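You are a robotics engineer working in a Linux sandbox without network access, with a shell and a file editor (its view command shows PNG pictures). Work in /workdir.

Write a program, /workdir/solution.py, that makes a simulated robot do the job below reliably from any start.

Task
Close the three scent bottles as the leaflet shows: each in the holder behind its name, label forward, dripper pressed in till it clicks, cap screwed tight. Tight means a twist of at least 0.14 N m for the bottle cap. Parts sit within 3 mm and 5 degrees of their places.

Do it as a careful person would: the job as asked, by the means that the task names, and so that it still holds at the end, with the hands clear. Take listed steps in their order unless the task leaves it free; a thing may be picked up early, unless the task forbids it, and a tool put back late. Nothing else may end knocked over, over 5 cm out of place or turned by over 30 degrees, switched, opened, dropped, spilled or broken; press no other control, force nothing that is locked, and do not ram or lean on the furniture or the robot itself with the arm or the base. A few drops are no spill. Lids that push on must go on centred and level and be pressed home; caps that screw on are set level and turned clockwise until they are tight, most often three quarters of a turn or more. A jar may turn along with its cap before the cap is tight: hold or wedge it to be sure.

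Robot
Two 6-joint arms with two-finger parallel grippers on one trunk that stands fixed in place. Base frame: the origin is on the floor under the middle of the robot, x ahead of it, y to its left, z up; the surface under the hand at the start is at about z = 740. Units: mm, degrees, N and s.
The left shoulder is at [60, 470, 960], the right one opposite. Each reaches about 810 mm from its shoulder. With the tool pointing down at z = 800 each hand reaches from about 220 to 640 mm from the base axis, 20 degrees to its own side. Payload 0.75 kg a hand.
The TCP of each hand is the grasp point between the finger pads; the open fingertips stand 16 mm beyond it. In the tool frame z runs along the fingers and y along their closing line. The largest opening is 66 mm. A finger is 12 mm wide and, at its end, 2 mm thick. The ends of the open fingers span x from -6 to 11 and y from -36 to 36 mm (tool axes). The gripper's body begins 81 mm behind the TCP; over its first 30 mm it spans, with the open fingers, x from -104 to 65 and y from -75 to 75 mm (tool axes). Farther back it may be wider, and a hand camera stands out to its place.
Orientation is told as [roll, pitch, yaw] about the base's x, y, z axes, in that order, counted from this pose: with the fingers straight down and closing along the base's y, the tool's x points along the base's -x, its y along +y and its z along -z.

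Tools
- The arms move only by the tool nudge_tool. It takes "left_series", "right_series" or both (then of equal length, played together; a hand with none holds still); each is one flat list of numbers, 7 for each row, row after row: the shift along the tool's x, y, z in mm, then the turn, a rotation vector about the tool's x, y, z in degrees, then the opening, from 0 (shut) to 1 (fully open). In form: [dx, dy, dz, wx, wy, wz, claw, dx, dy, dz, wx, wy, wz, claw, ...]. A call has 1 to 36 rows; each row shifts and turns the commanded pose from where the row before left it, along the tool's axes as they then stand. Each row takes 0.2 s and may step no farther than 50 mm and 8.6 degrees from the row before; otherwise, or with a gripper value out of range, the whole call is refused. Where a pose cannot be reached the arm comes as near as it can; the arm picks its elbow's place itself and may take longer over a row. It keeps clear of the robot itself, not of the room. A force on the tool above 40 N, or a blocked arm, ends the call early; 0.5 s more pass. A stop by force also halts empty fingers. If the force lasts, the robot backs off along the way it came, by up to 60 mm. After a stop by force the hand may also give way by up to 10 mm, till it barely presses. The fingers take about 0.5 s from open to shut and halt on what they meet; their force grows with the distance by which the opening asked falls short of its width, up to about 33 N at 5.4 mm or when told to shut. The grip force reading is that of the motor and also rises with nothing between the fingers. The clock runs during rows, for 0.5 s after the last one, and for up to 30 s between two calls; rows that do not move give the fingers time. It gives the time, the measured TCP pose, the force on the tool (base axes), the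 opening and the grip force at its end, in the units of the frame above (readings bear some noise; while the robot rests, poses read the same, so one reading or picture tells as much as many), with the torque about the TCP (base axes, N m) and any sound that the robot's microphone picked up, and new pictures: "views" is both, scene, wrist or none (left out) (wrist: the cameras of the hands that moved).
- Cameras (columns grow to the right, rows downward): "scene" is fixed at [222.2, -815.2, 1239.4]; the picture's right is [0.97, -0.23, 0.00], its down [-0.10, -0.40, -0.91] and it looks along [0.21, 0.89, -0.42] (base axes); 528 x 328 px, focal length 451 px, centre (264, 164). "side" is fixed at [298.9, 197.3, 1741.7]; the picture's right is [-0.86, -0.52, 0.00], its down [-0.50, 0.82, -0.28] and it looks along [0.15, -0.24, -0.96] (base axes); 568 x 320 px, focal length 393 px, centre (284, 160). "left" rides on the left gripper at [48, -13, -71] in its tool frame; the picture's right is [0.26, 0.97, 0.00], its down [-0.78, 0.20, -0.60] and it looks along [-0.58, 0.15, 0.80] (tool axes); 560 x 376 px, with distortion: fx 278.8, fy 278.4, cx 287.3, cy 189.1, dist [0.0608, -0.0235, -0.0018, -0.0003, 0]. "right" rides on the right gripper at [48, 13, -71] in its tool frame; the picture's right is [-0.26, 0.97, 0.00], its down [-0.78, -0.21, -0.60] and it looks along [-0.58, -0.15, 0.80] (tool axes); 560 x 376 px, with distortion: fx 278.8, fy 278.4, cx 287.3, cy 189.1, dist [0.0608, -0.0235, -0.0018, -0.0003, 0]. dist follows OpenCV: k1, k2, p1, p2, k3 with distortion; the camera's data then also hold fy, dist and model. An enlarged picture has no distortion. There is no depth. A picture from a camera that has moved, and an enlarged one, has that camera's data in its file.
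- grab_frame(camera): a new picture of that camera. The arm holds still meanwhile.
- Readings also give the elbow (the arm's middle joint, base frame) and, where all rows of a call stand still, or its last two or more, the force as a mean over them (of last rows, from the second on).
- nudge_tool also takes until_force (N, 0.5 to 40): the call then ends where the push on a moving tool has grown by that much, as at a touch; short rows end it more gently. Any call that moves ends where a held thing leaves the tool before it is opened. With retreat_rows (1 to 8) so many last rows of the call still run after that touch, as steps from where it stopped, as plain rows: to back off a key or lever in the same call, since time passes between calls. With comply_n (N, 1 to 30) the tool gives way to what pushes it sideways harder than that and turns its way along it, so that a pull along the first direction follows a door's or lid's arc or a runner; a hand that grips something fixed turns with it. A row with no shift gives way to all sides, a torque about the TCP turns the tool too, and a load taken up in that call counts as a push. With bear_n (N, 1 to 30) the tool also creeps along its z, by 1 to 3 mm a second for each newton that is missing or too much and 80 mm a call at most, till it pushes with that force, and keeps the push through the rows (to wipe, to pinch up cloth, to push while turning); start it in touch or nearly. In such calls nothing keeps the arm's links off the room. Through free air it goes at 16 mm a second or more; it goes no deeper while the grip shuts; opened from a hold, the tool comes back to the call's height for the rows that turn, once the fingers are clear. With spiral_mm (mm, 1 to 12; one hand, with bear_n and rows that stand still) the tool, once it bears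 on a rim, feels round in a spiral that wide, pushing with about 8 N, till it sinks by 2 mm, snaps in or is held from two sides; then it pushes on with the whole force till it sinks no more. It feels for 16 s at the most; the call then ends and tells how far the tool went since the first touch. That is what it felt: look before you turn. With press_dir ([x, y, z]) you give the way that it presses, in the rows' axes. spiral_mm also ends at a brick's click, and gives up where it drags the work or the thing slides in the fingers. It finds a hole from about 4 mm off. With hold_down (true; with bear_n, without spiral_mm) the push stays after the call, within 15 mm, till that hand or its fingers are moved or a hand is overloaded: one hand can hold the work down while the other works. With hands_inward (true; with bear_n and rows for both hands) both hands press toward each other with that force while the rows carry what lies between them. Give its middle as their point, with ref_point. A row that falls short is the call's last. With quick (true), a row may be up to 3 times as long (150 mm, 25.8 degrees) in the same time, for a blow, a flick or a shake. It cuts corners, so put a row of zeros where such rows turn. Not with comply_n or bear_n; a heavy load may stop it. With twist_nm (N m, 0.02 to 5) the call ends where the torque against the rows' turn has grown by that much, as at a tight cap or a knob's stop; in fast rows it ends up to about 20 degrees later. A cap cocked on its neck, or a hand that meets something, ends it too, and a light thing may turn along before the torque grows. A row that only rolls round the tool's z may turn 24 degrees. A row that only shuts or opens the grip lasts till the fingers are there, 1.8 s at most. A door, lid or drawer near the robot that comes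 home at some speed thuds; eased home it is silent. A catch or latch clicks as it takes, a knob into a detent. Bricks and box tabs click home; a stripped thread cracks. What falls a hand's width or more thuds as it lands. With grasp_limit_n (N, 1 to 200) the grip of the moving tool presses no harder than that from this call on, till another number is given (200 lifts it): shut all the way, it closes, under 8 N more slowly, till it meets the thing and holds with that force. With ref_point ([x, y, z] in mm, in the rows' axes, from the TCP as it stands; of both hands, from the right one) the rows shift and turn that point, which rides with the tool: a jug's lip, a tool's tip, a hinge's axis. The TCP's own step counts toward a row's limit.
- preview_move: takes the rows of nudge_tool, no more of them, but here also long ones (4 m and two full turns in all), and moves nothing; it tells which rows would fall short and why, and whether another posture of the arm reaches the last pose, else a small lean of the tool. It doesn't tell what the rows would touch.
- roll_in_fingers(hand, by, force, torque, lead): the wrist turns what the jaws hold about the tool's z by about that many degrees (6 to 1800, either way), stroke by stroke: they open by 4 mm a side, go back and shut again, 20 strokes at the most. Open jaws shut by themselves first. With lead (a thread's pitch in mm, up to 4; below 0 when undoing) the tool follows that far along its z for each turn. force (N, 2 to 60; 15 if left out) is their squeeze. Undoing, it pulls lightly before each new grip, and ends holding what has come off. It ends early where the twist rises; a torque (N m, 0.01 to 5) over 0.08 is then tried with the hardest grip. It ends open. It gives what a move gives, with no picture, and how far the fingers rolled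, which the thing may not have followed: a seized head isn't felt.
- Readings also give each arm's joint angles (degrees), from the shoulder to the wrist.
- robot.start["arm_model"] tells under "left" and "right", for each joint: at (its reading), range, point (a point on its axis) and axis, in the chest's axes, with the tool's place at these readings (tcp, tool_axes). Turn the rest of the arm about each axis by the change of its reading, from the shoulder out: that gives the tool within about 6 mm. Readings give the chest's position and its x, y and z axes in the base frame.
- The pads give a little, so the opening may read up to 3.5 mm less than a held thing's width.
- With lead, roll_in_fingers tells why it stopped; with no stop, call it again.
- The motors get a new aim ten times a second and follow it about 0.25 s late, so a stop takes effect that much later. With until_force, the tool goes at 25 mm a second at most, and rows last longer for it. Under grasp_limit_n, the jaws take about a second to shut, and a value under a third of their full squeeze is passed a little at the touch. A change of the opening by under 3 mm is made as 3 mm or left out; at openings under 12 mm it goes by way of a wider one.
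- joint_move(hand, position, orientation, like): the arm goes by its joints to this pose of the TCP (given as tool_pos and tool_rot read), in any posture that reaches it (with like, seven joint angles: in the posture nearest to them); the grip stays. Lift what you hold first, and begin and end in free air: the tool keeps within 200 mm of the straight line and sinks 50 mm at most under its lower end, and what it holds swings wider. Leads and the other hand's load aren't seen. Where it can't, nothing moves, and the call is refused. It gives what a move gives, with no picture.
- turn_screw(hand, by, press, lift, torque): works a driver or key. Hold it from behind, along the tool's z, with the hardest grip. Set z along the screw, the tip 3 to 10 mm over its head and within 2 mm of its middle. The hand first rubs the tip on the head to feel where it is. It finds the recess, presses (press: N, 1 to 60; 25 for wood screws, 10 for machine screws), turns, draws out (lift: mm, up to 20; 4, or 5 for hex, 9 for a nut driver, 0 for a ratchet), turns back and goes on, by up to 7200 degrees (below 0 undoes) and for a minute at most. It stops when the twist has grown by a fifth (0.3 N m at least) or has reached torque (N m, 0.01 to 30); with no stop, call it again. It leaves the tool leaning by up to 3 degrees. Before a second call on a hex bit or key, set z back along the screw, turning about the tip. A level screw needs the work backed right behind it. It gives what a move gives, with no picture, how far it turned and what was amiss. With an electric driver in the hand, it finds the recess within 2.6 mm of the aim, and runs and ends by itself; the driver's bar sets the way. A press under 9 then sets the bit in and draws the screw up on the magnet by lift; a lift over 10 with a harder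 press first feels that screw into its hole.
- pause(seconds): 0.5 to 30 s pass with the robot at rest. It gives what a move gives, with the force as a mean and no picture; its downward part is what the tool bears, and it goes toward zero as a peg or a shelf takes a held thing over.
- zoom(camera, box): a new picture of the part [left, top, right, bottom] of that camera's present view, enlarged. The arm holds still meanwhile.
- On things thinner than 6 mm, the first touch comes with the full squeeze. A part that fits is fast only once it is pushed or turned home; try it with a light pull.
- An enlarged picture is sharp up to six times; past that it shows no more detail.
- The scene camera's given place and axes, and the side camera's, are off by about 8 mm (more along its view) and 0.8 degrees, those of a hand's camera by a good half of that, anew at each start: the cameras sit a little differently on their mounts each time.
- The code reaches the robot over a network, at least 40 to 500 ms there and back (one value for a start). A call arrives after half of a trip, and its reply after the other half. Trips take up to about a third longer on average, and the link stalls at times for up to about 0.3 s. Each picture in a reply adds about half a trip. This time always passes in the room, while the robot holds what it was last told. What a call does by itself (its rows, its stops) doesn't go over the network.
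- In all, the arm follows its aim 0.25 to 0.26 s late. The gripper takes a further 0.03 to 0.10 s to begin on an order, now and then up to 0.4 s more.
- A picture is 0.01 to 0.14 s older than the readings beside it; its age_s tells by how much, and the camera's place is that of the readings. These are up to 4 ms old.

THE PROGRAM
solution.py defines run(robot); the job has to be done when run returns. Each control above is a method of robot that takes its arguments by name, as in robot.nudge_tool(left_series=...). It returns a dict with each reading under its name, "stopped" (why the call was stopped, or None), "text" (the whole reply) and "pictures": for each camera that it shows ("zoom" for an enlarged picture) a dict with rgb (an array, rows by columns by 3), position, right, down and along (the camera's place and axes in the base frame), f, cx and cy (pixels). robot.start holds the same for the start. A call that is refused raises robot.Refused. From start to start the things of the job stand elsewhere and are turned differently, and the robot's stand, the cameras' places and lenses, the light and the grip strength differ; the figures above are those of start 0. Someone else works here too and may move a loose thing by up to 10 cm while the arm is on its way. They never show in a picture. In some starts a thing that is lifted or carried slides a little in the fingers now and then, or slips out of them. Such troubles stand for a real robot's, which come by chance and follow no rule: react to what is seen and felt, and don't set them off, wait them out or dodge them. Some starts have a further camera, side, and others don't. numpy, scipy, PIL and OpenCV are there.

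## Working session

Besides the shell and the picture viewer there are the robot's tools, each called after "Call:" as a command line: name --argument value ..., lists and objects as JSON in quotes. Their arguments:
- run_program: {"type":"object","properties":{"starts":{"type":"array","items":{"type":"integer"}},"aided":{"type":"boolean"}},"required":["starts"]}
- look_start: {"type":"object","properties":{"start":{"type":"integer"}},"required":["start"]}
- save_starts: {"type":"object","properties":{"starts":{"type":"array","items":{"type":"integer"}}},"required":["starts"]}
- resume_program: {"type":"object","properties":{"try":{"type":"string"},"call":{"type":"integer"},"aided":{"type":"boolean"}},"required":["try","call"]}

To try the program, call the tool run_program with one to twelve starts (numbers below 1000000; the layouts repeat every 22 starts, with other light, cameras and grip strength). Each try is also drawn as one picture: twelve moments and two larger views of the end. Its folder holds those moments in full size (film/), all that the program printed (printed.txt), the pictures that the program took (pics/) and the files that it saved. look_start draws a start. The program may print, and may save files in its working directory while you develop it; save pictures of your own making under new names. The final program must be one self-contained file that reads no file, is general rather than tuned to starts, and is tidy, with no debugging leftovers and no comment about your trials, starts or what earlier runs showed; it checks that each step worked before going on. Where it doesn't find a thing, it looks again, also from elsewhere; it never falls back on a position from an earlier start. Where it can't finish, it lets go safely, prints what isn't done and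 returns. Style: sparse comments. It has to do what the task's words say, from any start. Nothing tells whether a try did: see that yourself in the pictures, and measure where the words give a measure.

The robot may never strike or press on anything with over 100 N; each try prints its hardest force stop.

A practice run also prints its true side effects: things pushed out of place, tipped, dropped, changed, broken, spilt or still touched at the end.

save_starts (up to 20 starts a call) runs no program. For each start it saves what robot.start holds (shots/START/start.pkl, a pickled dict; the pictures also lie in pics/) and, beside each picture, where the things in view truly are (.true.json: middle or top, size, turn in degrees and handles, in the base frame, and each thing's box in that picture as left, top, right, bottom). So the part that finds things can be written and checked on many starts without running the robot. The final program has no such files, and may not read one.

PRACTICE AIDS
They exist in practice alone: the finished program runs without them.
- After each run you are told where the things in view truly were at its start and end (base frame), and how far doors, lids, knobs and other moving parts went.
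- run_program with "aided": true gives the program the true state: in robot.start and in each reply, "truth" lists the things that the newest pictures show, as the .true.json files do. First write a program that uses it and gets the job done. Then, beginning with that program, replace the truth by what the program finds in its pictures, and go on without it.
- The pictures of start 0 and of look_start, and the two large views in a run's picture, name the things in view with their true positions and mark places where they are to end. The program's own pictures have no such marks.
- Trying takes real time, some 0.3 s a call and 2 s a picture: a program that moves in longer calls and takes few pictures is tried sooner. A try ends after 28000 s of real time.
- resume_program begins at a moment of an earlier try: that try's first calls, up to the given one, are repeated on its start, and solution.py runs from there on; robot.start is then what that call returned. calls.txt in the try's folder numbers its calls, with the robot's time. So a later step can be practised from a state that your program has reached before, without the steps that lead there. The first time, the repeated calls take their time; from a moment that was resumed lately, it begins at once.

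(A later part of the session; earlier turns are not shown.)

```bash
cd /workdir; cat src/c_view.py src/d_arm.py
```

```text
# ---------------------------------------------------------------- pictures and model fitting

def camera_pose(picture):
    axes = np.array([picture["right"], picture["down"], picture["along"]]).T
    return Pose(Rotation.from_matrix(axes).as_matrix(), picture["position"])


def sample(image, uv, border=0.0):
    flat = np.ascontiguousarray(uv, np.float32).reshape(-1, 2)
    size = len(flat)
    grid = np.pad(flat, ((0, -size % 512 + 512), (0, 0))).reshape(-1, 512, 2)
    out = cv2.remap(image, grid, None, cv2.INTER_LINEAR, borderValue=(border,) * 3)
    return out.reshape(-1, *image.shape[2:])[:size].reshape(uv.shape[:-1] + image.shape[2:])


def depth_inside(polygon, points):
    """How far the points lie inside a convex polygon; negative outside."""
    side = unit(np.roll(polygon, -1, 0) - polygon)
    inward = np.c_[-side[:, 1], side[:, 0]]
    return (points @ inward.T - (polygon * inward).sum(1)).min(1)


class View:
    """A picture with its camera's pose; screens are solids, such as fingers, that spoil edges."""

    def __init__(self, picture, pose=None, slack=(0,) * 6, screens=()):
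        self.rgb = np.asarray(picture["rgb"])
        self.image = cv2.GaussianBlur(self.rgb.astype(np.float32), (0, 0), 0.7)
        self.focal = vec(picture["f"], picture.get("fy") or picture["f"])
        self.centre = vec(picture["cx"], picture["cy"])
        self.size = vec(self.rgb.shape[1], self.rgb.shape[0])
        dist = picture.get("dist")
        self.dist = None if dist is None else np.array(dist, float)
        self.pose = pose or camera_pose(picture)
        self.slack, self.screens = np.array(slack, float), list(screens)

    def flat(self, points):
        local = (points - self.pose.p) @ self.pose.R
        return local[..., :2] / np.maximum(local[..., 2:], 1e-3)

    def depth(self, points):
        return (points - self.pose.p) @ self.pose.R[:, 2]

    def pixel(self, xy):
        xy = np.clip(xy, -30, 30)
        if self.dist is not None:
            k1, k2, p1, p2 = self.dist[:4]
            x, y = np.clip(xy[..., 0], -2, 2), np.clip(xy[..., 1], -2, 2)
            r2 = np.minimum(x * x + y * y, 2.2)
            xy = xy * (1 + k1 * r2 + k2 * r2 * r2)[..., None] + np.stack(
                [2 * p1 * x * y + p2 * (r2 + 2 * x * x), p1 * (r2 + 2 * y * y) + 2 * p2 * x * y], -1)
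        return xy * self.focal + self.centre

    def project(self, points):
        return self.pixel(self.flat(points))

    def within(self, uv, margin=2.0):
        return ((uv >= margin) & (uv <= self.size - 1 - margin)).all(-1)

    def hull(self, points):
        """The outline of a convex solid, and the points that make it."""
        points = points[self.depth(points) > 3]
        if len(points) < 4:
            return None, None
        xy = self.flat(points)
        index = cv2.convexHull((xy * 1000).astype(np.float32), returnPoints=False)[:, 0]
        index = index[norm(xy[index] - xy[np.roll(index, 1)]) > 1e-6]
        return (xy[index], points[index]) if len(index) > 2 else (None, None)

    def covers(self, bodies):
        """All that may hide an edge: outline, the planes that face the camera, and owner."""
        found = [(self.hull(solid)[0], np.zeros((0, 4)), None) for solid in self.screens]
        for body in bodies:
            for solid, planes in zip(body.solids(), body.shape.planes):
                normals = planes[:, :3] @ body.pose.R.T
                planes = np.c_[normals, planes[:, 3] - normals @ body.pose.p]
                found.append((self.hull(solid)[0], planes[planes @ np.r_[self.pose.p, 1] > 0], body))
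        return [cover for cover in found if cover[0] is not None]

    def mask(self, solids, grow=2):
        out = np.zeros(self.rgb.shape[:2], np.uint8)
        for solid in solids:
            polygon, _ = self.hull(solid)
            if polygon is not None:
                dense = np.linspace(polygon, np.roll(polygon, -1, 0), 7, endpoint=False, axis=1)
                cv2.fillPoly(out, [np.round(self.pixel(dense.reshape(-1, 2))).astype(np.int32)], 1)
        return cv2.dilate(out, np.ones((2 * grow + 1,) * 2, np.uint8)) > 0


def outline_samples(view, body, covers, spacing=5.0):
    """Visible edge samples of a body: points, outward directions in the picture, colour weights."""
    hulls = [view.hull(solid) for solid in body.solids()]
    if any(polygon is None for polygon, _ in hulls):
        return None
    margin = 1.5 / view.focal[0]
    points, outward, colours = [np.zeros((0, 3))], [np.zeros((0, 2))], [np.zeros((0, 3))]
    for k, (polygon, corners) in enumerate(hulls if body.shape.colour is not None else ()):
        side = np.roll(polygon, -1, 0) - polygon
        ends = np.cumsum(norm(side)) * view.focal[0]
        at = np.linspace(0, ends[-1], int(np.clip(ends[-1] / spacing, 12, 140)), endpoint=False)
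        i = np.searchsorted(ends, at, side="right")
        share = 1 - (ends[i] - at) / (norm(side)[i] * view.focal[0])
        found = corners[i] + share[:, None] * (np.roll(corners, -1, 0)[i] - corners[i])
        keep = np.ones(len(found), bool)
        for other, _ in hulls[:k] + hulls[k + 1:]:
            keep &= depth_inside(other, view.flat(found)) < -margin
        points.append(found[keep])
        outward.append(unit(side[i][keep])[:, ::-1] * vec(1, -1))
        colours.append(np.tile(body.shape.colour, (keep.sum(), 1)))
    for where, out, facing, colour in body.shape.marks:
        where, out, facing = body.pose(where), out @ body.pose.R.T, body.pose.R @ facing
        if unit(view.pose.p - where.mean(0)) @ facing > 0.08:
            xy = view.flat(where)
            across = unit(view.flat(where + 0.2 * np.cross(out, facing)) - xy)[:, ::-1] * vec(1, -1)
            points.append(where)
            outward.append(across * np.sign(((view.flat(where + 0.2 * out) - xy) * across).sum(1))[:, None])
            colours.append(np.tile(colour, (len(where), 1)))
    points, outward, colours = np.vstack(points), np.vstack(outward), np.vstack(colours)
    xy = view.flat(points)
    keep = view.within(view.pixel(xy), 4)
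    for polygon, planes, owner in covers:
        if owner is not body and keep.any():
            keep &= (depth_inside(polygon, xy) < -2.5 * margin) | (points @ planes[:, :3].T + planes[:, 3] > 0).any(1)
    return (points[keep], outward[keep], colours[keep]) if keep.sum() > 3 else None


def find_edges(view, uv, outward, colours, reach):
    """Offsets along the normals to the best colour step, and how clear each step is."""
    steps = np.arange(-np.ceil(reach) - 1.5, np.ceil(reach) + 1.6, 0.5)
    tangent = outward[:, ::-1] * vec(1, -1)
    grid = (uv[:, None, None] + steps[:, None, None] * outward[:, None, None]
            + vec(-1.2, 0, 1.2)[:, None] * tangent[:, None, None])
    profile = sample(view.image, np.clip(grid, 0, view.size - 1)).mean(2)
    change = (profile[:, :-3] - profile[:, 3:]) / (profile.mean((1, 2)) + 25)[:, None, None]
    score = np.maximum((change * colours[:, None]).sum(2), 0.35 * norm(change))
    at = (steps[:-3] + steps[3:]) / 2
    peak = np.zeros(score.shape, bool)
    peak[:, 1:-1] = (score[:, 1:-1] >= score[:, :-2]) & (score[:, 1:-1] > score[:, 2:])
    worth = np.where(peak, np.sqrt(score) * np.exp(-0.4 * (at / reach) ** 2), 0)
    rows, i = np.arange(len(uv)), np.clip(worth.argmax(1), 1, len(at) - 2)
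    before, best, after = score[rows, i - 1], score[rows, i], score[rows, i + 1]
    offset = at[i] + 0.25 * np.clip((before - after) / np.minimum(before - 2 * best + after, -1e-6), -1, 1)
    return offset, np.where(peak[rows, i], np.clip((best - 0.02) / 0.06, 0, 1), 0)


def edge_rows(view, points, outward):
    """Change of the edge offsets for a shift of the points, in pixels for each mm."""
    uv = view.project(points)
    return np.stack([((view.project(points + 0.1 * axis) - uv) * outward).sum(1) * 10 for axis in np.eye(3)], 1)


def adjust(views, bodies, reaches=(4, 2.5, 1.5, 1, 1), blockers=()):
    """Move bodies and cameras, each within its slack, till the models lie on the pictures' edges."""
    items = list(bodies) + list(views)
    anchor = bodies[0].pose(bodies[0].pivot)
    slack = np.concatenate([item.slack for item in items])
    axes = [body.axes for body in bodies] + [np.eye(3)] * len(views)
    free = slack > 0
    moved = np.zeros(len(slack))
    for reach in reaches:
        pivots = [body.pose(body.pivot) for body in bodies] + [anchor] * len(views)
        rows, offsets, weights, scales, owners = [], [], [], [], []
        for v, view in enumerate(views, len(bodies)):
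            covers = view.covers([*bodies, *blockers])
            for b, body in enumerate(bodies):
                found = outline_samples(view, body, covers)
                if found is None:
                    continue
                points, outward, colours = found
                zoom = view.focal[0] / np.median(view.depth(points))
                offset, clear = find_edges(view, view.project(points), outward, colours, np.clip(reach * zoom, 2, 30))
                shift = edge_rows(view, points, outward)
                row = np.zeros((len(points), len(slack)))
                for k, sign in ((b, 1), (v, -1)):
                    swing = np.radians(np.cross(points - pivots[k], shift))
                    row[:, 6 * k:6 * k + 6] = sign * np.c_[swing @ axes[k], shift @ axes[k]]
                rows.append(row[:, free])
                offsets.append(offset)
                weights.append(clear)
                scales.append(np.full(len(points), 0.35 + 0.1 * zoom))
                owners.append(np.full(len(points), b))
        for body in bodies:
            body.match, body.seen = 0.0, 0
        if not rows:
            return
        A, r, clear, scale, owner = (np.concatenate(x) for x in (rows, offsets, weights, scales, owners))
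        step = np.zeros(len(slack))
        rest = r
        for soft in max(reach, 1) * vec(2, 1.5, 1, 0.8, 0.7, 0.6) if free.any() else ():
            w = 0.25 * clear / scale ** 2 / (1 + (rest / (scale * soft * 1.5)) ** 2) ** 1.5
            prior = slack[free] ** -2
            step[free] = np.linalg.solve((A.T * w) @ A + np.diag(prior), (A.T * w) @ r - prior * moved[free])
            rest = r - A @ step[free]
        moved += step
        for k, item in enumerate(items):
            twist, shift = step[6 * k:6 * k + 6].reshape(2, 3) @ axes[k].T
            item.pose = item.pose.turned(twist, pivots[k]).shifted(shift)
        good = (np.abs(rest) < 2 * scale) * clear
        for b, body in enumerate(bodies):
            body.seen = int((owner == b).sum())
            body.match = float(good[owner == b].mean()) if body.seen else 0.0




def best_fit(views, body, starts, reaches, blockers=(), enough=0.88):
    """Fit a body from where it is thought to be and, unless that matches well, from other starting poses too."""
    expected, fits = body.pose, []
    for k, start in enumerate([expected, *starts]):
        body.pose = start
        adjust(views, [body], reaches[2:] if k == 0 else reaches, blockers)
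        change = norm(body.pose(body.pivot) - expected(body.pivot)) + norm(turn_of(body.pose.R @ expected.R.T))
        fits.append((body.match - 0.08 * ramp(change, 1, 8), body.pose, body.match, body.seen))
        if k == 0 and body.match > enough:
            break
    _, body.pose, body.match, body.seen = max(fits, key=lambda fit: fit[0])

# ---------------------------------------------------------------- arms

JOINTS = [0, 1, 3, 4, 5, 6]
STIFFNESS = np.radians(vec(43, 265, 227, 10, 37, 10))
WRIST_TO_TCP, UPPER_ARM, UPPER_ARM_BEND, FOREARM, MAX_OPENING = 200.0, 305.8, 11.23, 300.0, 66.0
TRAVEL_HEIGHT, TOUCH_FORCE = 905.0, 8.5

# How far a joint's command lies from the joint while it turns backwards, and forwards; refined as the arm moves.
LAGS = vec((-0.17, -3.0, -0.84, -0.24, -0.23, -0.22), (0.17, -0.3, -0.07, 0.24, 0.2, 0.22))
LAG_SPREAD = vec(0.12, 1.0, 0.35, 0.2, 0.2, 0.2)
ERROR_SLACK = np.r_[[2.5] * 6, 0.1, 0.15, 0.3, 0.7, 0.7, 0.3, [5.0] * 3, [0.6] * 3, [8.0] * 3, [0.8] * 3]


class Arm:
    """One arm. Poses are true ones; error holds what calibration found between them and the readings."""

    def __init__(self, robot, side):
        self.robot, self.side, self.sign = robot, side, 1 if side == "left" else -1
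        start = robot.start
        model = start["arm_model"][side]
        chest = Pose(np.array(start["chest axes"]).T, start["chest position"])
        self.zero = np.array(model["at"])[JOINTS]
        self.pivots = chest(np.array(model["point"])[JOINTS])
        self.axes = unit(np.array(model["axis"])[JOINTS] @ chest.R.T)
        self.crosses = np.array([np.cross(np.eye(3), axis) for axis in self.axes])
        self.home = chest @ Pose(Rotation.from_matrix(np.array(model["tool_axes"]).T).as_matrix(), model["tcp"])
        self.first_picture = start["pictures"][side]
        self.mount = self.home.inv() @ camera_pose(self.first_picture)
        self.set_error(np.zeros(len(ERROR_SLACK)))
        self.lags = LAGS.copy()
        self.q, self.held, self.grasp, self.clicked = self.zero.copy(), None, None, False
        self.read(start)
        self.command, self.aim = self.q.copy(), self.chain(self.q)[0]
        self.claw, self.lost_aim = min(self.opening / MAX_OPENING, 1.0), True

    # kinematics

    def set_error(self, error):
        self.error = error
        self.base = Pose().turned(error[9:12], self.pivots[1]).shifted(error[12:15])
        self.camera = Pose(turn(error[15:18]) @ self.mount.R, self.mount.p + error[18:21])
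        self.shoulder = self.base(self.pivots[1])

    def chain(self, q):
        """The tool's pose as the readings have it, with each joint's pivot and axis."""
        angle = np.radians(q - self.zero)[:, None, None]
        turns = np.eye(3) + np.sin(angle) * self.crosses + (1 - np.cos(angle)) * (self.crosses @ self.crosses)
        R, p = np.eye(3), np.zeros(3)
        pivots, axes = np.empty((6, 3)), np.empty((6, 3))
        for j in range(6):
            pivots[j], axes[j] = R @ self.pivots[j] + p, R @ self.axes[j]
            R = R @ turns[j]
            p = pivots[j] - R @ self.pivots[j]
        return Pose(R @ self.home.R, R @ self.home.p + p), pivots, axes

    def jacobian(self, q):
        tool, pivots, axes = self.chain(q)
        return np.vstack([np.cross(axes, tool.p - pivots).T, axes.T])

    def weight_torques(self, q):
        tool, pivots, axes = self.chain(q)
        centres = np.array([(pivots[1] + 2 * pivots[2]) / 3, (pivots[2] + pivots[4]) / 2, (pivots[4] + tool.p) / 2])
        return vec(*[np.cross((centres[k:] - pivots[j]).sum(0), -0.008 * UP) @ axes[j]
                     for k, j in enumerate((1, 2, 4))])

    def forward(self, q, torques=None):
        true = q + self.error[:6]
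        true[[1, 2, 4]] += self.error[6:9] * (self.weight_torques(q) if torques is None else torques)
        return self.base @ self.chain(true)[0] @ Pose(p=self.error[21:24])

    def solve(self, pose, q, forward=None):
        q = np.array(q, float)
        for _ in range(25):
            now = (forward or self.forward)(q)
            miss = np.r_[(pose.p - now.p) / 200, np.radians(turn_of(pose.R @ now.R.T))]
            if np.abs(miss).max() < 3e-5:
                return q
            J = self.jacobian(q) / vec(200, 200, 200, 1, 1, 1)[:, None]
            step = np.degrees(np.linalg.solve(J.T @ J + 1e-5 * np.eye(6), J.T @ miss))
            q += step * min(1, 15 / np.abs(step).max())
        raise Trouble(f"the {self.side} arm cannot reach {pose.p.round()}")

    def posture(self, p, R):
        """Joint angles, elbow up and wrist bent down, for tool poses; also the wrist's distance from the shoulder."""
        wrist = p - WRIST_TO_TCP * R[..., 2] - self.shoulder
        span = norm(wrist)
        reach = np.clip(span, 50, UPPER_ARM + FOREARM - 1)
        azimuth, drop = heading_of(wrist), np.degrees(np.arccos(wrist[..., 2] / span))
        upper = drop - np.degrees(np.arccos((reach ** 2 + UPPER_ARM ** 2 - FOREARM ** 2) / (2 * reach * UPPER_ARM)))
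        fore = drop + np.degrees(np.arccos((reach ** 2 + FOREARM ** 2 - UPPER_ARM ** 2) / (2 * reach * FOREARM)))
        W = np.swapaxes(tool_axes(azimuth, 180 - fore), -1, -2) @ R
        roll, spin = heading_of(W[..., 2]), np.degrees(np.arctan2(W[..., 2, 1], -W[..., 2, 0]))
        pitch = np.degrees(np.arccos(np.clip(W[..., 2, 2], -1, 1)))
        shoulder = upper - UPPER_ARM_BEND
        q = np.stack([-self.sign * azimuth, shoulder, fore - shoulder, -self.sign * roll, pitch, -self.sign * spin], -1)
        return q - self.error[:6], span

    def strain(self, p, R):
        """How awkward tool poses are for the arm: 0 at ease, infinite out of its range."""
        q, span = self.posture(p, R)
        limits = ((span, 535, 597), (span, 300, 230), (q[..., 1], 62, 69.5), (np.abs(q[..., 3]), 50, 100),
                  (q[..., 4], 40, 7), (q[..., 4], 100, 122), (np.abs(q[..., 5]), 90, 168))
        shares = np.array([ramp(value, easy, limit) for value, easy, limit in limits])
        return np.where(shares.max(0) < 1, (2 * shares ** 2 + 4 * shares ** 6).sum(0), np.inf)

    # readings and rows

    def read(self, reply):
        self.reply = reply
        turned = Rotation.from_euler("xyz", reply[self.side + "_tool_rot"], degrees=True).as_matrix()
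        told = Pose(turned @ TOOL_DOWN, reply[self.side + "_tool_pos"])
        q = np.array(reply[self.side + "_joint angles"])[JOINTS]
        J = self.jacobian(q) / vec(1, 1, 1, 0.004, 0.004, 0.004)[:, None]
        now = self.chain(q)[0]
        miss = np.r_[told.p - now.p, np.radians(turn_of(told.R @ now.R.T)) / 0.004]
        self.q = q + np.degrees(np.linalg.solve(J.T @ J + 4e3 * np.eye(6), J.T @ miss))
        self.opening, self.grip = reply[self.side + "_opening"], reply[self.side + "_finger_force"]
        self.force = np.array(reply[self.side + "_wrist_force"], float)
        self.torque = np.array(reply[self.side + "_wrist_torque"], float)
        for sound in re.findall("snap|click|pop", str(reply.get("heard"))):
            self.clicked = sound != "pop"

    @property
    def pose(self):
        return self.forward(self.q)

    @property
    def attitude(self):
        """Heading and tilt of the tool."""
        R = self.pose.R
        heading = self.pose.yaw
        return heading, float(np.degrees(np.arctan2(R[:, 2] @ turn(UP * heading)[:, 0], -R[2, 2])))

    def call(self, control, **arguments):
        try:
            return getattr(self.robot, control)(**arguments)
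        except self.robot.Refused as refusal:
            raise Trouble(f"{control} was refused: {refusal}") from refusal

    def send(self, commands, still=0, **options):
        """Play joint commands as rows, one or more for each. Returns why the call stopped, or None."""
        if self.lost_aim:
            self.regain_aim()
        rows, aims = [], []
        aim = self.aim
        for command in commands:
            target = self.chain(command)[0]
            shift, twist = target.p - aim.p, turn_of(aim.R.T @ target.R)
            n = int(max(norm(shift) / 45, norm(twist) / 8)) + 1
            for _ in range(n):
                rows.append([*(aim.R.T @ shift / n), *(twist / n), self.claw])
                aim = Pose(aim.R @ turn(twist / n), aim.p + shift / n)
                aims.append((aim, command))
        rows += [[0] * 6 + [self.claw]] * still
        aims += [(aim, commands[-1] if len(commands) else self.command)] * still
        for i in range(0, len(rows), 36):
            series = [float(x) for row in rows[i:i + 36] for x in row]
            self.read(self.call("nudge_tool", **{self.side + "_series": series}, **options))
            self.aim, self.command = aims[min(i + 36, len(rows)) - 1]
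            if self.reply["stopped"] or "out of reach" in self.reply["text"]:
                self.command, self.aim, self.lost_aim = self.q.copy(), self.chain(self.q)[0], True
                return self.reply["stopped"] or ("out of reach" if i + 36 < len(rows) else None)
        return None

    def regain_aim(self):
        """Make the commanded pose a known one again: one that holds the arm where it is."""
        command = self.q + self.band(self.q).mean(0)
        aim = self.chain(command)[0]
        angles = Rotation.from_matrix(aim.R @ TOOL_DOWN).as_euler("xyz", degrees=True)
        with suppress(Trouble):
            self.read(self.call("joint_move", hand=self.side, position=aim.p.tolist(), orientation=angles.tolist(),
                                like=list(self.reply[self.side + "_joint angles"])))
            self.command, self.aim, self.lost_aim = command, aim, False

    def band(self, q):
        """The lowest and highest commands, counted from the joints, at which friction holds them still."""
        load = 1.5 if self.held and self.held.kind == "bottle" else 0.0
        return self.lags * vec(1, self.weight_torques(q)[0] / 9, 1, 1, 1, 1) + self.give(q, UP * load)

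    def give(self, q, force=(0, 0, 0), torque=(0, 0, 0)):
        """The joint offsets that make the tool exert this force and torque."""
        return self.jacobian(q).T @ np.r_[np.array(force) / 1000, torque] / STIFFNESS

    def follow(self, poses, force=(0, 0, 0), learn=True, **options):
        """Go through the poses, a row each, leading every joint by its friction lag."""
        if self.lost_aim:
            self.regain_aim()
        path = [self.q]
        for pose in poses:
            path.append(self.solve(pose, path[-1]))
        lead, commands = self.command - self.q, []
        for before, q in zip(path, path[1:]):
            low, high = self.band(q)
            lead = np.clip(lead, low, high)
            lead += (np.where(q > before, high, low) - lead) * np.clip(np.abs(q - before) / 0.06, 0, 1)
            commands.append(q + lead + self.give(q, force))
        stopped = self.send(commands, **options)
        if learn and not self.lost_aim and len(path) > 3:
            way = vec(-1, 1)[:, None]
            moved = (way * (path[-1] - path[-4]) > 0.15) & (way * (self.q - path[0]) > 1)
            lags = self.lags + 0.25 * moved * (self.command - self.q - self.band(self.q))
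            self.lags = np.clip(lags, LAGS - LAG_SPREAD, LAGS + LAG_SPREAD)
        return stopped

    def miss(self, target, point=(0, 0, 0)):
        now, point = self.pose, np.array(point, float)
        return target(point) - now(point), turn_of(target.R @ now.R.T)

    def correct(self, target, point=(0, 0, 0), gain=(0.8, 0.8, 0.6)):
        """One step of feedback towards a pose close by."""
        if self.lost_aim:
            self.regain_aim()
        now = self.pose
        shift, twist = self.miss(target, point)
        twist = 0.5 * twist * np.clip(1 - 0.4 / (norm(twist) + 1e-6), 0, 1)
        step = self.solve(now.turned(twist, now(np.array(point, float))).shifted(shift * gain), self.q) - self.q
        way = np.sign(step)
        command = self.command + step
        slack = way * (self.q + np.choose(step > 0, self.band(self.q)) - command)
        if abs(step[0]) > 0.012:
            command[0] += way[0] * max(slack[0] + abs(step[0]) - 0.035, 0)
        if abs(step[1]) > 0.09:
            command[1] += way[1] * np.clip(slack[1] - 0.3, 0, 0.7)
        self.check(self.send([command]))

    def settle(self, target, point, level, height, degrees, tries=14):
        """Correct till a point of the tool is within the tolerances, which widen with each try."""
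        for attempt in range(tries):
            shift, twist = self.miss(target, point)
            if max(norm(shift[:2]) / level, abs(shift[2]) / height, norm(twist) / degrees) < 1 + attempt / tries:
                note("settled", attempt, shift, twist)
                return
            if self.force[2] > 14:
                raise Trouble(f"the {self.side} hand has met something")
            self.correct(target, point)
        note("unsettled", shift, twist)

    def check(self, stopped):
        if stopped:
            raise Trouble(f"the {self.side} arm was stopped: {stopped}")

    def line(self, target, speed=30.0, start=None):
        """Poses on the straight way to a target, easing in and out."""
        start = start or self.pose
        shift, twist = target.p - start.p, turn_of(target.R @ start.R.T)
        n = int(1.5 * max(norm(shift) / speed, 4 * norm(twist) / speed)) + 2
        return [Pose(turn(twist * s) @ start.R, start.p + shift * s) for s in eased(n)]

    def move(self, target, speed=30.0):
        self.check(self.follow(self.line(target, speed)))

    def lift(self, target, speed=8.0):
        """Move up to a pose, and on till the arm no longer hangs below it."""
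        self.move(target, speed)
        for _ in range(6):
            if self.miss(target)[0][2] < 3.5:
                break
            note("short", self.miss(target)[0])
            self.correct(target, gain=(0.5, 0.5, 1))

    def lower(self, target, point, entry=0.0, until=-6.0, tolerance=0.35):
        """Creep down the vertical through a pose till the tool bears on something, or is until above the pose.

        It waits just above the entry till it is in line. Returns how far above the pose it ends."""
        before, waits = np.inf, 0
        for _ in range(90):
            shift = self.miss(target, point)[0]
            gap = -shift[2]
            trace(shift, self.force[2])
            if gap < until + 0.7 or (before - gap < 0.35 and self.force[2] > TOUCH_FORCE):
                break
            step = 3.0 if gap < entry - 3 else np.clip(gap - max(entry + 2, until), 1.3, 3)
            if -0.2 < gap - entry < 3 and norm(shift[:2]) > tolerance * (1 + waits / 8):
                step, waits = 0.5 * (gap - entry - 2), waits + 1
            before = gap
            self.correct(target.shifted(UP * (gap - step)), point, (0.8, 0.8, 1))
        note("lower", traced())
        return gap

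    def relax(self, push):
        """Stay in place with the motors pushing down by this much."""
        return self.send([self.q + self.band(self.q).mean(0) + self.give(self.q, -UP * push)])

    def route(self, start, target, speed=35.0):
        """Poses from start to target: the tip goes straight and the wrist's joints turn evenly."""
        (q0, _), (q1, _) = self.posture(start.p, start.R), self.posture(target.p, target.R)
        q0, q1 = self.solve(start, q0), self.solve(target, q1)
        n = int(1.5 * max(norm(target.p - start.p), 4 * np.abs(q1 - q0).max()) / speed) + 2
        poses = []
        for s in eased(n)[:-1]:
            q, p = q0 + s * (q1 - q0), start.p + s * (target.p - start.p)
            for _ in range(4):
                R = self.forward(q).R
                pose = self.pulled_in(Pose(R, p), 595)
                q[:3] = self.posture(pose.p, R)[0][:3]
            poses.append(pose)
        return poses + [target]

    def raised(self, pose, height):
        return self.pulled_in(pose.shifted(UP * max(height - pose.p[2], 0)), 598)

    def travel(self, target, height=TRAVEL_HEIGHT):
        """Take the hand up, over everything and down to a pose."""
        if self.pose.p[2] < height - 12:
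            self.move(self.raised(self.pose, height), 15)
            self.regain_aim()
        over = self.raised(target, height)
        down = self.line(target, 20, over) if target.p[2] < height else []
        self.check(self.follow(self.route(self.pose, over, 40) + down))

    def pulled_in(self, pose, span):
        """The pose, drawn level towards the shoulder as far as needed to bring the wrist within a span."""
        wrist = pose.p - WRIST_TO_TCP * pose.R[:, 2] - self.shoulder
        excess = norm(wrist[:2]) - np.sqrt(max(span ** 2 - wrist[2] ** 2, 1))
        return pose.shifted(-max(excess, 0) * unit(wrist * vec(1, 1, 0)))

    def set_opening(self, millimetres, **options):
        claw = float(np.clip(millimetres / MAX_OPENING, 0, 1))
        if abs(claw - self.claw) > 0.01 or abs(self.opening - millimetres) > 3:
            self.claw = claw
            self.send([], still=2, **options)

    # pictures

    def finger_solids(self):
        pose = self.pose
        return [pose(part) for part in finger_parts(self.opening)]

    def snap(self, region=None):
        """A picture of the hand's camera; enlarged to the given points, if any."""
        self.read(self.robot.pause(seconds=0.5))
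        pose = self.pose @ self.camera
        if region is None:
            picture = self.call("grab_frame", camera=self.side)["pictures"][self.side]
        else:
            whole = View(self.first_picture, pose)
            uv = np.clip(whole.project(region), 0, whole.size)
            half = np.maximum((uv.max(0) - uv.min(0)) / 2, whole.size / 10)
            centre = np.clip((uv.max(0) + uv.min(0)) / 2, half, whole.size - half)
            frame = [int(round(x)) for x in (*(centre - half), *(centre + half))]
            picture = self.call("zoom", camera=self.side, box=frame)["pictures"]["zoom"]
        view = View(picture, pose, screens=self.finger_solids())
        view.arm, view.q, view.opening = self, self.q, self.opening
        return view
```

```bash
cd /workdir; cat src/e_calib.py src/e_find.py
```

```text
# ---------------------------------------------------------------- calibration on the holder

def plane_grid(x, y, z, step):
    X, Y = np.meshgrid(np.arange(x[0], x[1], step), np.arange(y[0], y[1], step), indexing="ij")
    return np.stack([X, Y, np.full(X.shape, float(z))], -1)


def tag_masks(image):
    r, g, b = np.moveaxis(image / (image.sum(-1, keepdims=True) + 30), -1, 0)
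    return [(g - r > 0.04) & (g - b > 0.04), (b - r > 0.08) & (b - g > 0.01), (r - g > 0.2) & (g - b < 0.09)]


def spot_holder(view, orders, x=(350, 700), y=(-330, 280), yaws=range(-20, 21, 4)):
    """Search for the row of three name tags. Returns score, colour order, pose and apparent scale."""
    grid = plane_grid(x, y, TABLE + HOLDER_HEIGHT, 2.0)
    masks = [mask.astype(np.float32) for mask in tag_masks(sample(view.image, view.project(grid)))]
    dx, dy = np.meshgrid(np.arange(-20, 21) * 2.0, np.arange(-24, 25) * 2.0, indexing="ij")
    best = (0.0, None, None, 1.0)
    for yaw, scale in itertools.product(yaws, (0.9, 1.0, 1.1)):
        R = turn(UP * yaw)
        across, along = np.abs(dx * R[0, 0] + dy * R[1, 0]) / scale, np.abs(dx * R[0, 1] + dy * R[1, 1]) / scale
        inside, near = (across < 11) & (along < 33), (across < 18) & (along < 40)
        kernel = (np.where(inside, 1, -1.0 * near) / inside.sum()).astype(np.float32)
        fits = [np.clip(cv2.filter2D(mask, -1, kernel, borderType=cv2.BORDER_CONSTANT), -0.2, 1) for mask in masks]
        pitch = np.round(R[:2, 1] * POCKET_PITCH * scale / 2).astype(int)
        for order in orders:
            score = sum(np.roll(fits[scent], pitch * (slot - 1), (0, 1)) for slot, scent in enumerate(order))
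            if score.max() > best[0]:
                tag = grid[np.unravel_index(score.argmax(), score.shape)]
                best = (float(score.max()), order, Pose(R, tag + R @ vec(TAG_AHEAD, 0, -HOLDER_HEIGHT)), scale)
    return best


def fit_fingers(views):
    """Where the open fingertips are in the camera's own axes, from pictures with changing background."""
    arm, opening = views[0].arm, views[0].opening
    view = View(arm.first_picture, arm.mount)
    view.image = np.mean([v.image for v in views], 0)
    share = np.linspace(0.12, 0.88, 12)[:, None]
    lines = [(edge + vec(0, opening / 2, 0)) * vec(1, side, 1) for side in (-1, 1) for edge in FINGER_EDGES]
    points = np.vstack([a + share * (b - a) for a, b in lines])
    ahead = points + np.repeat([unit(b - a) for a, b in lines], len(share), 0)
    inside = np.repeat([vec(2, side * (opening / 2 + 2), 0) for side in (-1, 1)], 3 * len(share), 0)

    def outward():
        normal = unit(view.project(ahead) - view.project(points))[:, ::-1] * vec(1, -1)
        return normal * np.sign(((view.project(points) - view.project(inside)) * normal).sum(1))[:, None]

    def place(x):
        view.pose = Pose(turn(x[:3]) @ arm.mount.R, arm.mount.p + x[3:])

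    grey = cv2.GaussianBlur(np.log(view.image[..., 0] + 20), (0, 0), 1.5)
    shifts = box(np.arange(-20, 21, 1.5), np.arange(-14, 15, 1.0), np.arange(-22, 23, 1.5))
    uv, normal = view.project(points[::2] - shifts[:, None]), outward()[::2]
    contrast = np.minimum(sample(grey, uv + 3 * normal) - sample(grey, uv - 3 * normal), 0.6).mean(1)
    x = np.r_[0, 0, 0, shifts[contrast.argmax()]]
    for reach in (6, 4, 3, 2):
        place(x)
        uv, normal = view.project(points), outward()
        offset, clear = find_edges(view, uv, normal, np.tile(DARK, (len(uv), 1)), reach)

        def residual(x):
            place(x)
            return np.r_[(((view.project(points) - uv) * normal).sum(1) - offset) * clear, 1.5 * x[:3]]

        x = least_squares(residual, x, loss="soft_l1", f_scale=0.3).x
    place(x)
    tips = np.array([[3.5, -opening / 2, 16], [3.5, opening / 2, 16]])
    return tips, view.pose.inv()(tips), view.pose


def guess_camera(view, holder, order):
    """A first guess of a camera's pose from the name tags in its picture, or None."""
    x, y = holder.pose.p[:2]
    score, _, seen, scale = spot_holder(view, [order], (x - 140, x + 70), (y - 200, y + 200),
                                        holder.pose.yaw + np.arange(-9, 10, 3))
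    if score < 0.9:
        return None
    top, local = UP * HOLDER_HEIGHT, seen.inv() @ view.pose
    return holder.pose @ Pose(local.R, top + (local.p - top) / scale)


def locate_camera(wide, close, pose, mount, holder):
    """The camera's pose in the holder's axes, from a wide and an enlarged picture; None if it is unclear."""
    for view, reaches in ((wide, (6, 5, 4)), (wide, (3, 2, 1.5)), (close, (2, 1.5, 1, 0.7))):
        view.pose, view.slack = pose, vec(5, 5, 5, 20, 20, 20)
        view.screens = [(pose @ mount.inv())(part) for part in finger_parts(view.opening)]
        adjust([view], [holder], reaches)
        pose = view.pose
    return holder.pose.inv() @ pose if holder.match > 0.55 and holder.seen > 110 else None


def calibrate(arms, sights, fingers, holder):
    """Fit both arms' errors, and the holder's place, to camera poses measured against the holder."""
    n = len(ERROR_SLACK)
    centre = UP * HOLDER_HEIGHT
    torques = [view.arm.weight_torques(view.q) for view, _ in sights]

    def residual(x):
        placed = standing(x[0], x[1], TABLE, x[2]).inv()
        out = []
        for k, arm in enumerate(arms):
            arm.set_error(x[3 + k * n:3 + (k + 1) * n])
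            tips, measured, _ = fingers[arm.side]
            out += [arm.error / ERROR_SLACK, (arm.camera.inv()(tips) - measured).ravel() / 0.2]
        for (view, measured), torque in zip(sights, torques):
            camera = placed @ view.arm.forward(view.q, torque) @ view.arm.camera
            out += [(camera.inv()(centre) - measured.inv()(centre)) / 0.4, turn_of(camera.R @ measured.R.T) / 0.12]
        return np.concatenate(out)

    x = np.r_[holder.pose.p[:2], holder.pose.yaw, np.concatenate([arm.error for arm in arms])]
    scale, weights = np.r_[5, 5, 1, ERROR_SLACK, ERROR_SLACK], np.ones(len(residual(x)))
    for soft in (1e3, 1e3, 12, 6, 4, 3, 3, 3):
        now = residual(x)
        weights[-6 * len(sights):] = 1 / np.sqrt(1 + (now[-6 * len(sights):] / soft) ** 2)
        slopes = np.array([(residual(x + 0.01 * step) - now) / 0.01 for step in np.diag(scale)])
        x = x - scale * np.linalg.lstsq((slopes * weights).T, now * weights, rcond=None)[0]
    misses = residual(x)[-6 * len(sights):].reshape(-1, 6)
    holder.pose = standing(x[0], x[1], TABLE, x[2])
    return np.sqrt((misses ** 2).mean(1))



# ---------------------------------------------------------------- finding the parts

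LABEL_HUES = vec(49, 23, -130)


class Sighting:
    """A wide view, with its colours taken relative to the table's."""

    def __init__(self, view, holder):
        self.view = view
        self.clear = (~view.mask(view.screens, 3)).astype(np.float32)
        y = holder.pose.p[1]
        table = plane_grid((260, 660), (y - 300, y + 300), TABLE, 6)
        logs = np.log(view.image + 8)
        samples, shown = self.pick(logs, table)
        tone = logs - np.median(samples[shown] if shown.any() else logs.reshape(-1, 3), 0)
        light, cool, green = tone.mean(-1), tone[..., 2] - tone[..., 0], tone[..., 1] - tone[..., 0]
        self.tones = np.dstack([light, cool, green])
        wood = ramp(np.abs(cool), 0.26, 0.16) * ramp(np.abs(green), 0.14, 0.09) * ramp(light, -1.0, -0.8)
        tape = ramp(cool, 0.85, 1.0) * ramp(green - 0.57 * cool, 0.03, -0.03) * ramp(light, -0.5, -0.3)
        self.classes = {
            "bottle": ramp(light, -0.25, -0.5) * ramp(green, -0.08, -0.2),
            "cap": ramp(light, -0.45, -0.75) * ramp(cool, -0.15, 0.05) * ramp(green, 0.7, 0.5),
            "dripper": ramp(light, -0.6, -0.35) * ramp(cool, 0.15, 0.3) * ramp(cool, 1.1, 0.85),
            "table": ndimage.grey_closing(np.maximum(wood, tape), 5)}

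    def pick(self, image, points, clear=None):
        """The picture's values at some points, and which of them it shows."""
        uv = self.view.project(points)
        shown = (sample(self.clear if clear is None else clear, uv) > 0.9) & (self.view.depth(points) > 20)
        return sample(image, uv), shown

    def unhidden(self, body, blockers):
        """Where in the picture neither the fingers nor nearer things hide a body."""
        nearer = [s for b in blockers if self.view.depth(b.centre) < self.view.depth(body.centre) for s in b.solids()]
        return self.clear * ~self.view.mask(nearer, 1)


def agreement(sightings, kind, points):
    """The share of the pictures that show a kind's colour at the points."""
    votes, count = 0.0, 0.3
    for sighting in sightings:
        values, shown = sighting.pick(sighting.classes[kind], points)
        weight = shown * np.minimum(1, (380 / norm(points - sighting.view.pose.p)) ** 2)
        votes, count = votes + values * weight, count + weight
    return votes / count


def hot_spots(sightings, kind, heights, radius, x, y):
    """Places where the pictures agree on a patch of a kind's colour, the clearest first."""
    step = 3.0
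    maps = [agreement(sightings, kind, plane_grid(x, y, TABLE + height, step)) for height in heights]
    share = np.prod(maps, 0) ** (1 / len(maps))
    patch, around = (ndimage.gaussian_filter(share, size * radius / step) for size in (0.3, 2))
    score = patch - 0.8 * around
    peaks = np.argwhere((score == ndimage.maximum_filter(score, int(2.4 * radius / step))) & (score > 0.2))
    return [vec(x[0], y[0]) + step * peak for peak in sorted(peaks, key=lambda peak: -score[tuple(peak)])]


def fit_part(part, sightings, slack, blockers, reaches):
    """Fit a part to the nearest pictures that show it."""
    views = [s.view for s in sightings if s.pick(s.clear, part.centre[None])[1][0]]
    views = sorted(views, key=lambda view: norm(view.pose.p - part.centre))[:6]
    poses = [view.pose for view in views]
    for view in views:
        view.slack = vec(0, 0, 0, 1, 1, 1)
    part.loosen(slack, axes=turn(UP * part.pose.yaw))
    adjust(views, [part], reaches, blockers)
    for view, pose in zip(views, poses):
        view.pose, view.slack = pose, np.zeros(6)


def read_label(bottle, sightings, blockers):
    """Add what the pictures show of the four faces, and turn the bottle's axes so that the label is on the -x one.

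    While no label has been seen, the least seen face takes its place."""
    white = box((-20,), (-9, -3, 3, 9), (43.5, 47.7, 52))
    coloured = box((-20,), (-12, -10, 10, 12), (31, 35, 61, 65))
    for sighting in sightings:
        view, clear = sighting.view, sighting.unhidden(bottle, blockers)
        for face in range(4):
            pose = bottle.pose @ standing(0, 0, 0, 90 * face)
            ray = view.pose.p - pose(white.mean(0))
            facing = unit(ray) @ -pose.R[:, 0]
            (middle, a), (bands, b) = (sighting.pick(sighting.tones, pose(p), clear) for p in (white, coloured))
            if facing > 0.2 and min(a.mean(), b.mean()) > 0.4:
                whiteness = (ramp(middle[a, 0], -0.8, -0.4) * ramp(middle[a, 1], -0.1, 0.2)).mean()
                weight = a.mean() * min(1.0, facing * view.focal[0] / norm(ray)) ** 2
                bottle.faces[face] += weight * np.r_[1, whiteness, np.median(bands[b, 1:], 0)]
    seen, whiteness = bottle.faces[:, 0], bottle.faces[:, 1]
    misses = np.abs(wrap(heading_of(bottle.faces[:, 2:])[:, None] - LABEL_HUES))
    labelled = whiteness / (seen + 0.04) * ramp(misses.min(1), 45, 25)
    face = labelled.argmax() if labelled.max() > 0.45 else (seen - whiteness).argmin()
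    note("label", labelled, seen, bottle.faces[face, 2:] / max(seen[face], 1e-6))
    bottle.pose, bottle.faces = bottle.pose @ standing(0, 0, 0, 90 * face), np.roll(bottle.faces, -face, 0)
    bottle.scent = int(misses[face].argmin()) if labelled.max() > 0.45 else None
    bottle.shape = bottle_shape(bottle.scent)


PROBES = {"bottle": ((15, 50, 85), 17), "cap": ((8, 22), 14), "dripper": ((15,), 9)}
LYING_PROBES = {"bottle": (12, 28), "cap": (8, 22), "dripper": (11,)}


def find_seated(kind, seat, sightings, known):
    """The part of a kind that the pictures show at a seat, if any."""
    part = Part(kind, seat)
    fit_part(part, sightings, (0, 0, 0, 1.5, 1.5, 2), known, (4, 3, 2, 1.5))
    colour = agreement(sightings, kind, part.pose(np.outer(PROBES[kind][0], UP))).mean()
    note("seat", kind, desc(part.pose), part.match, colour)
    return part if part.match > 0.5 and colour > 0.4 else None


def rest_poses(kind, place, leans, ground=TABLE, shifts=(0,)):
    """Starting poses for a fit: each lean, turned every way that looks different."""
    poses = []
    for lean in leans:
        headings = range(0, 360, 30) if lean % 180 else (0, 30, 60) if kind == "bottle" else (0,)
        poses += [resting(kind, place, heading, lean, ground).shifted(shift * turn(UP * heading)[:, 0])
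                  for heading in headings for shift in shifts]
    return poses


def fit_resting(kind, poses, sightings, blockers, coarse, tipping=0):
    """The part that fits best, of those started from some poses; tipping is the doubt in their lean."""
    tried = [Part(kind, pose) for pose in poses]
    for count, turning, doubt, reaches in ((len(tried), 15, 8, coarse), (6, 15, 8, coarse), (3, 5, 3, (2, 1.5, 1))):
        tried = tried[:count]
        for part in tried:
            slack = (0, tipping, turning * part.sided, doubt, doubt, 1 + tipping / 2)
            fit_part(part, sightings, slack, blockers, reaches)
        tried.sort(key=lambda part: -part.match)
    return tried[0]


def find_parts(kind, count, sightings, x, y, holder, known, fallen):
    """What may be parts of a kind, apart from the known ones, the likeliest first.

    If any may have fallen, they are also sought lying, and on top of the holder."""
    heights, radius = PROBES[kind]
    found = []

    def spots(heights, taken, rise=0.0):
        return [spot for spot in hot_spots(sightings, kind, np.add(heights, rise), radius, x, y)
                if holder.covers(spot, radius / 2) == (rise > 0) and not any(b.covers(spot, radius / 2) for b in taken)]

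    def add(poses, blockers, rank):
        part = fit_resting(kind, poses, sightings, [holder] + blockers, radius * vec(0.6, 0.4, 0.25, 0.2))
        part.match *= ramp(agreement(sightings, kind, part.pose(np.outer(heights, UP))).mean(), 0.2, 0.5)
        part.match -= 0.04 * max(rank + 1 - count, 0)
        found.append(part)

    guesses = [Part(kind, standing(*spot)) for spot in spots(heights, known)[:count + 4]]
    for rank, guess in enumerate(guesses):
        later = guesses[rank + 1:count] if kind == "bottle" and not fallen else []
        add(rest_poses(kind, guess.pose.p, (0,)), known + found + later, rank)
    for rise, lean in ((0, LEANS[kind][1]), (HOLDER_HEIGHT, 0), (HOLDER_HEIGHT, LEANS[kind][1])) if fallen else ():
        sure = [part for part in found if part.match > 0.7]
        shifts = (-36, -12, 12, 36) if lean and kind == "bottle" else (0,)
        places = spots(LYING_PROBES[kind] if lean else heights, known + sure, rise) if len(sure) < count else []
        for rank, spot in enumerate(places[:2 * (count - len(sure)) + 2]):
            add(rest_poses(kind, spot, (lean,), TABLE + rise, shifts), known + sure, rank)
    best = []
    for part in sorted(found, key=lambda part: -part.match):
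        if part.match > (0.3 if fallen else 0.45) and not any(b.covers(part.centre, radius / 2) for b in known + best):
            best.append(part)
    note(kind, *[f"{p.centre.round()}{p.pose.lean:.0f}:{p.match:.2f}" + "!" * (p not in best) for p in found])
    return best


def find_mouth(cap, sightings, blockers):
    """Turn a cap's pose end for end if the pictures show that its dark, open end is the other one."""
    shades = []
    for end, outward in ((0.0, -1), (CAP.height, 1)):
        ratios = []
        for sighting in sightings:
            view, clear = sighting.view, sighting.unhidden(cap, blockers)
            (inner, a), (rim, b) = (sighting.pick(view.image, cap.pose(ring(r, end)), clear) for r in (8, 13.2))
            facing = outward * unit(view.pose.p - cap.pose(UP * end)) @ cap.pose.R[:, 2]
            if facing > 0.2 and min(a.mean(), b.mean()) > 0.6:
                ratios.append((np.median(inner[a]) + 4) / (np.median(rim[b]) + 4))
        shades.append(min(ratios, default=0.52))
    note("mouth", shades)
    if shades[1] < shades[0]:
        cap.pose = cap.pose.turned(180 * cap.pose.R[:, 0], cap.centre)


class Relief:
    """Heights of everything that stands about, on a grid."""
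    STEP, X, Y = 4.0, (100, 900), (-800, 800)
    BASE_FRONT, BASE_TOP = 205.0, 840.0

    def __init__(self, sightings, known):
        """The ground is raised wherever no picture shows the table through it, known things aside."""
        grid = plane_grid(self.X, self.Y, TABLE, 2 * self.STEP)
        points = grid[:, :, None] + np.arange(0, 260, 12.0)[:, None] * UP
        solids = [solid for body in known for solid in body.solids()]
        votes = []
        for sighting in sightings:
            clear = sighting.clear * ~sighting.view.mask(solids, 4)
            values, shown = sighting.pick(sighting.classes["table"], points, clear)
            votes.append((values, shown & (norm(points - sighting.view.pose.p) < 700)))
        bare = sum(((values - 0.5) * shown)[..., 0] for values, shown in votes) > -0.01
        on_table = ndimage.binary_opening(bare, np.ones((7, 7))) | (grid[..., 0] < 640)
        table, count = 0.0, 0.0
        for sighting, (values, shown) in zip(sightings, votes):
            eye = sighting.view.pose.p
            ends = eye + (points - eye) * ((eye[2] - TABLE) / np.maximum(eye[2] - points[..., 2:], 1))
            i, j = np.moveaxis(self.cells(ends) // 2, -1, 0)
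            table, count = table + values * shown * on_table[i, j], count + shown
        filled = np.cumprod((table < np.minimum(0.2 * count, 1.6) + 0.01)[..., 1:], -1).sum(-1) * (count[..., 1] > 0)
        filled = ndimage.grey_opening(filled * (grid[..., 0] > self.BASE_FRONT + 40), 3)
        heights = np.where(grid[..., 0] < self.BASE_FRONT, self.BASE_TOP, TABLE + 12.0 * (filled + (filled > 0)))
        self.heights = np.kron(heights, np.ones((2, 2)))

    def cells(self, points):
        index = np.round((points[..., :2] - vec(self.X[0], self.Y[0])) / self.STEP).astype(int)
        return np.clip(index, 0, (vec(np.ptp(self.X), np.ptp(self.Y)) / self.STEP).astype(int) - 1)
```

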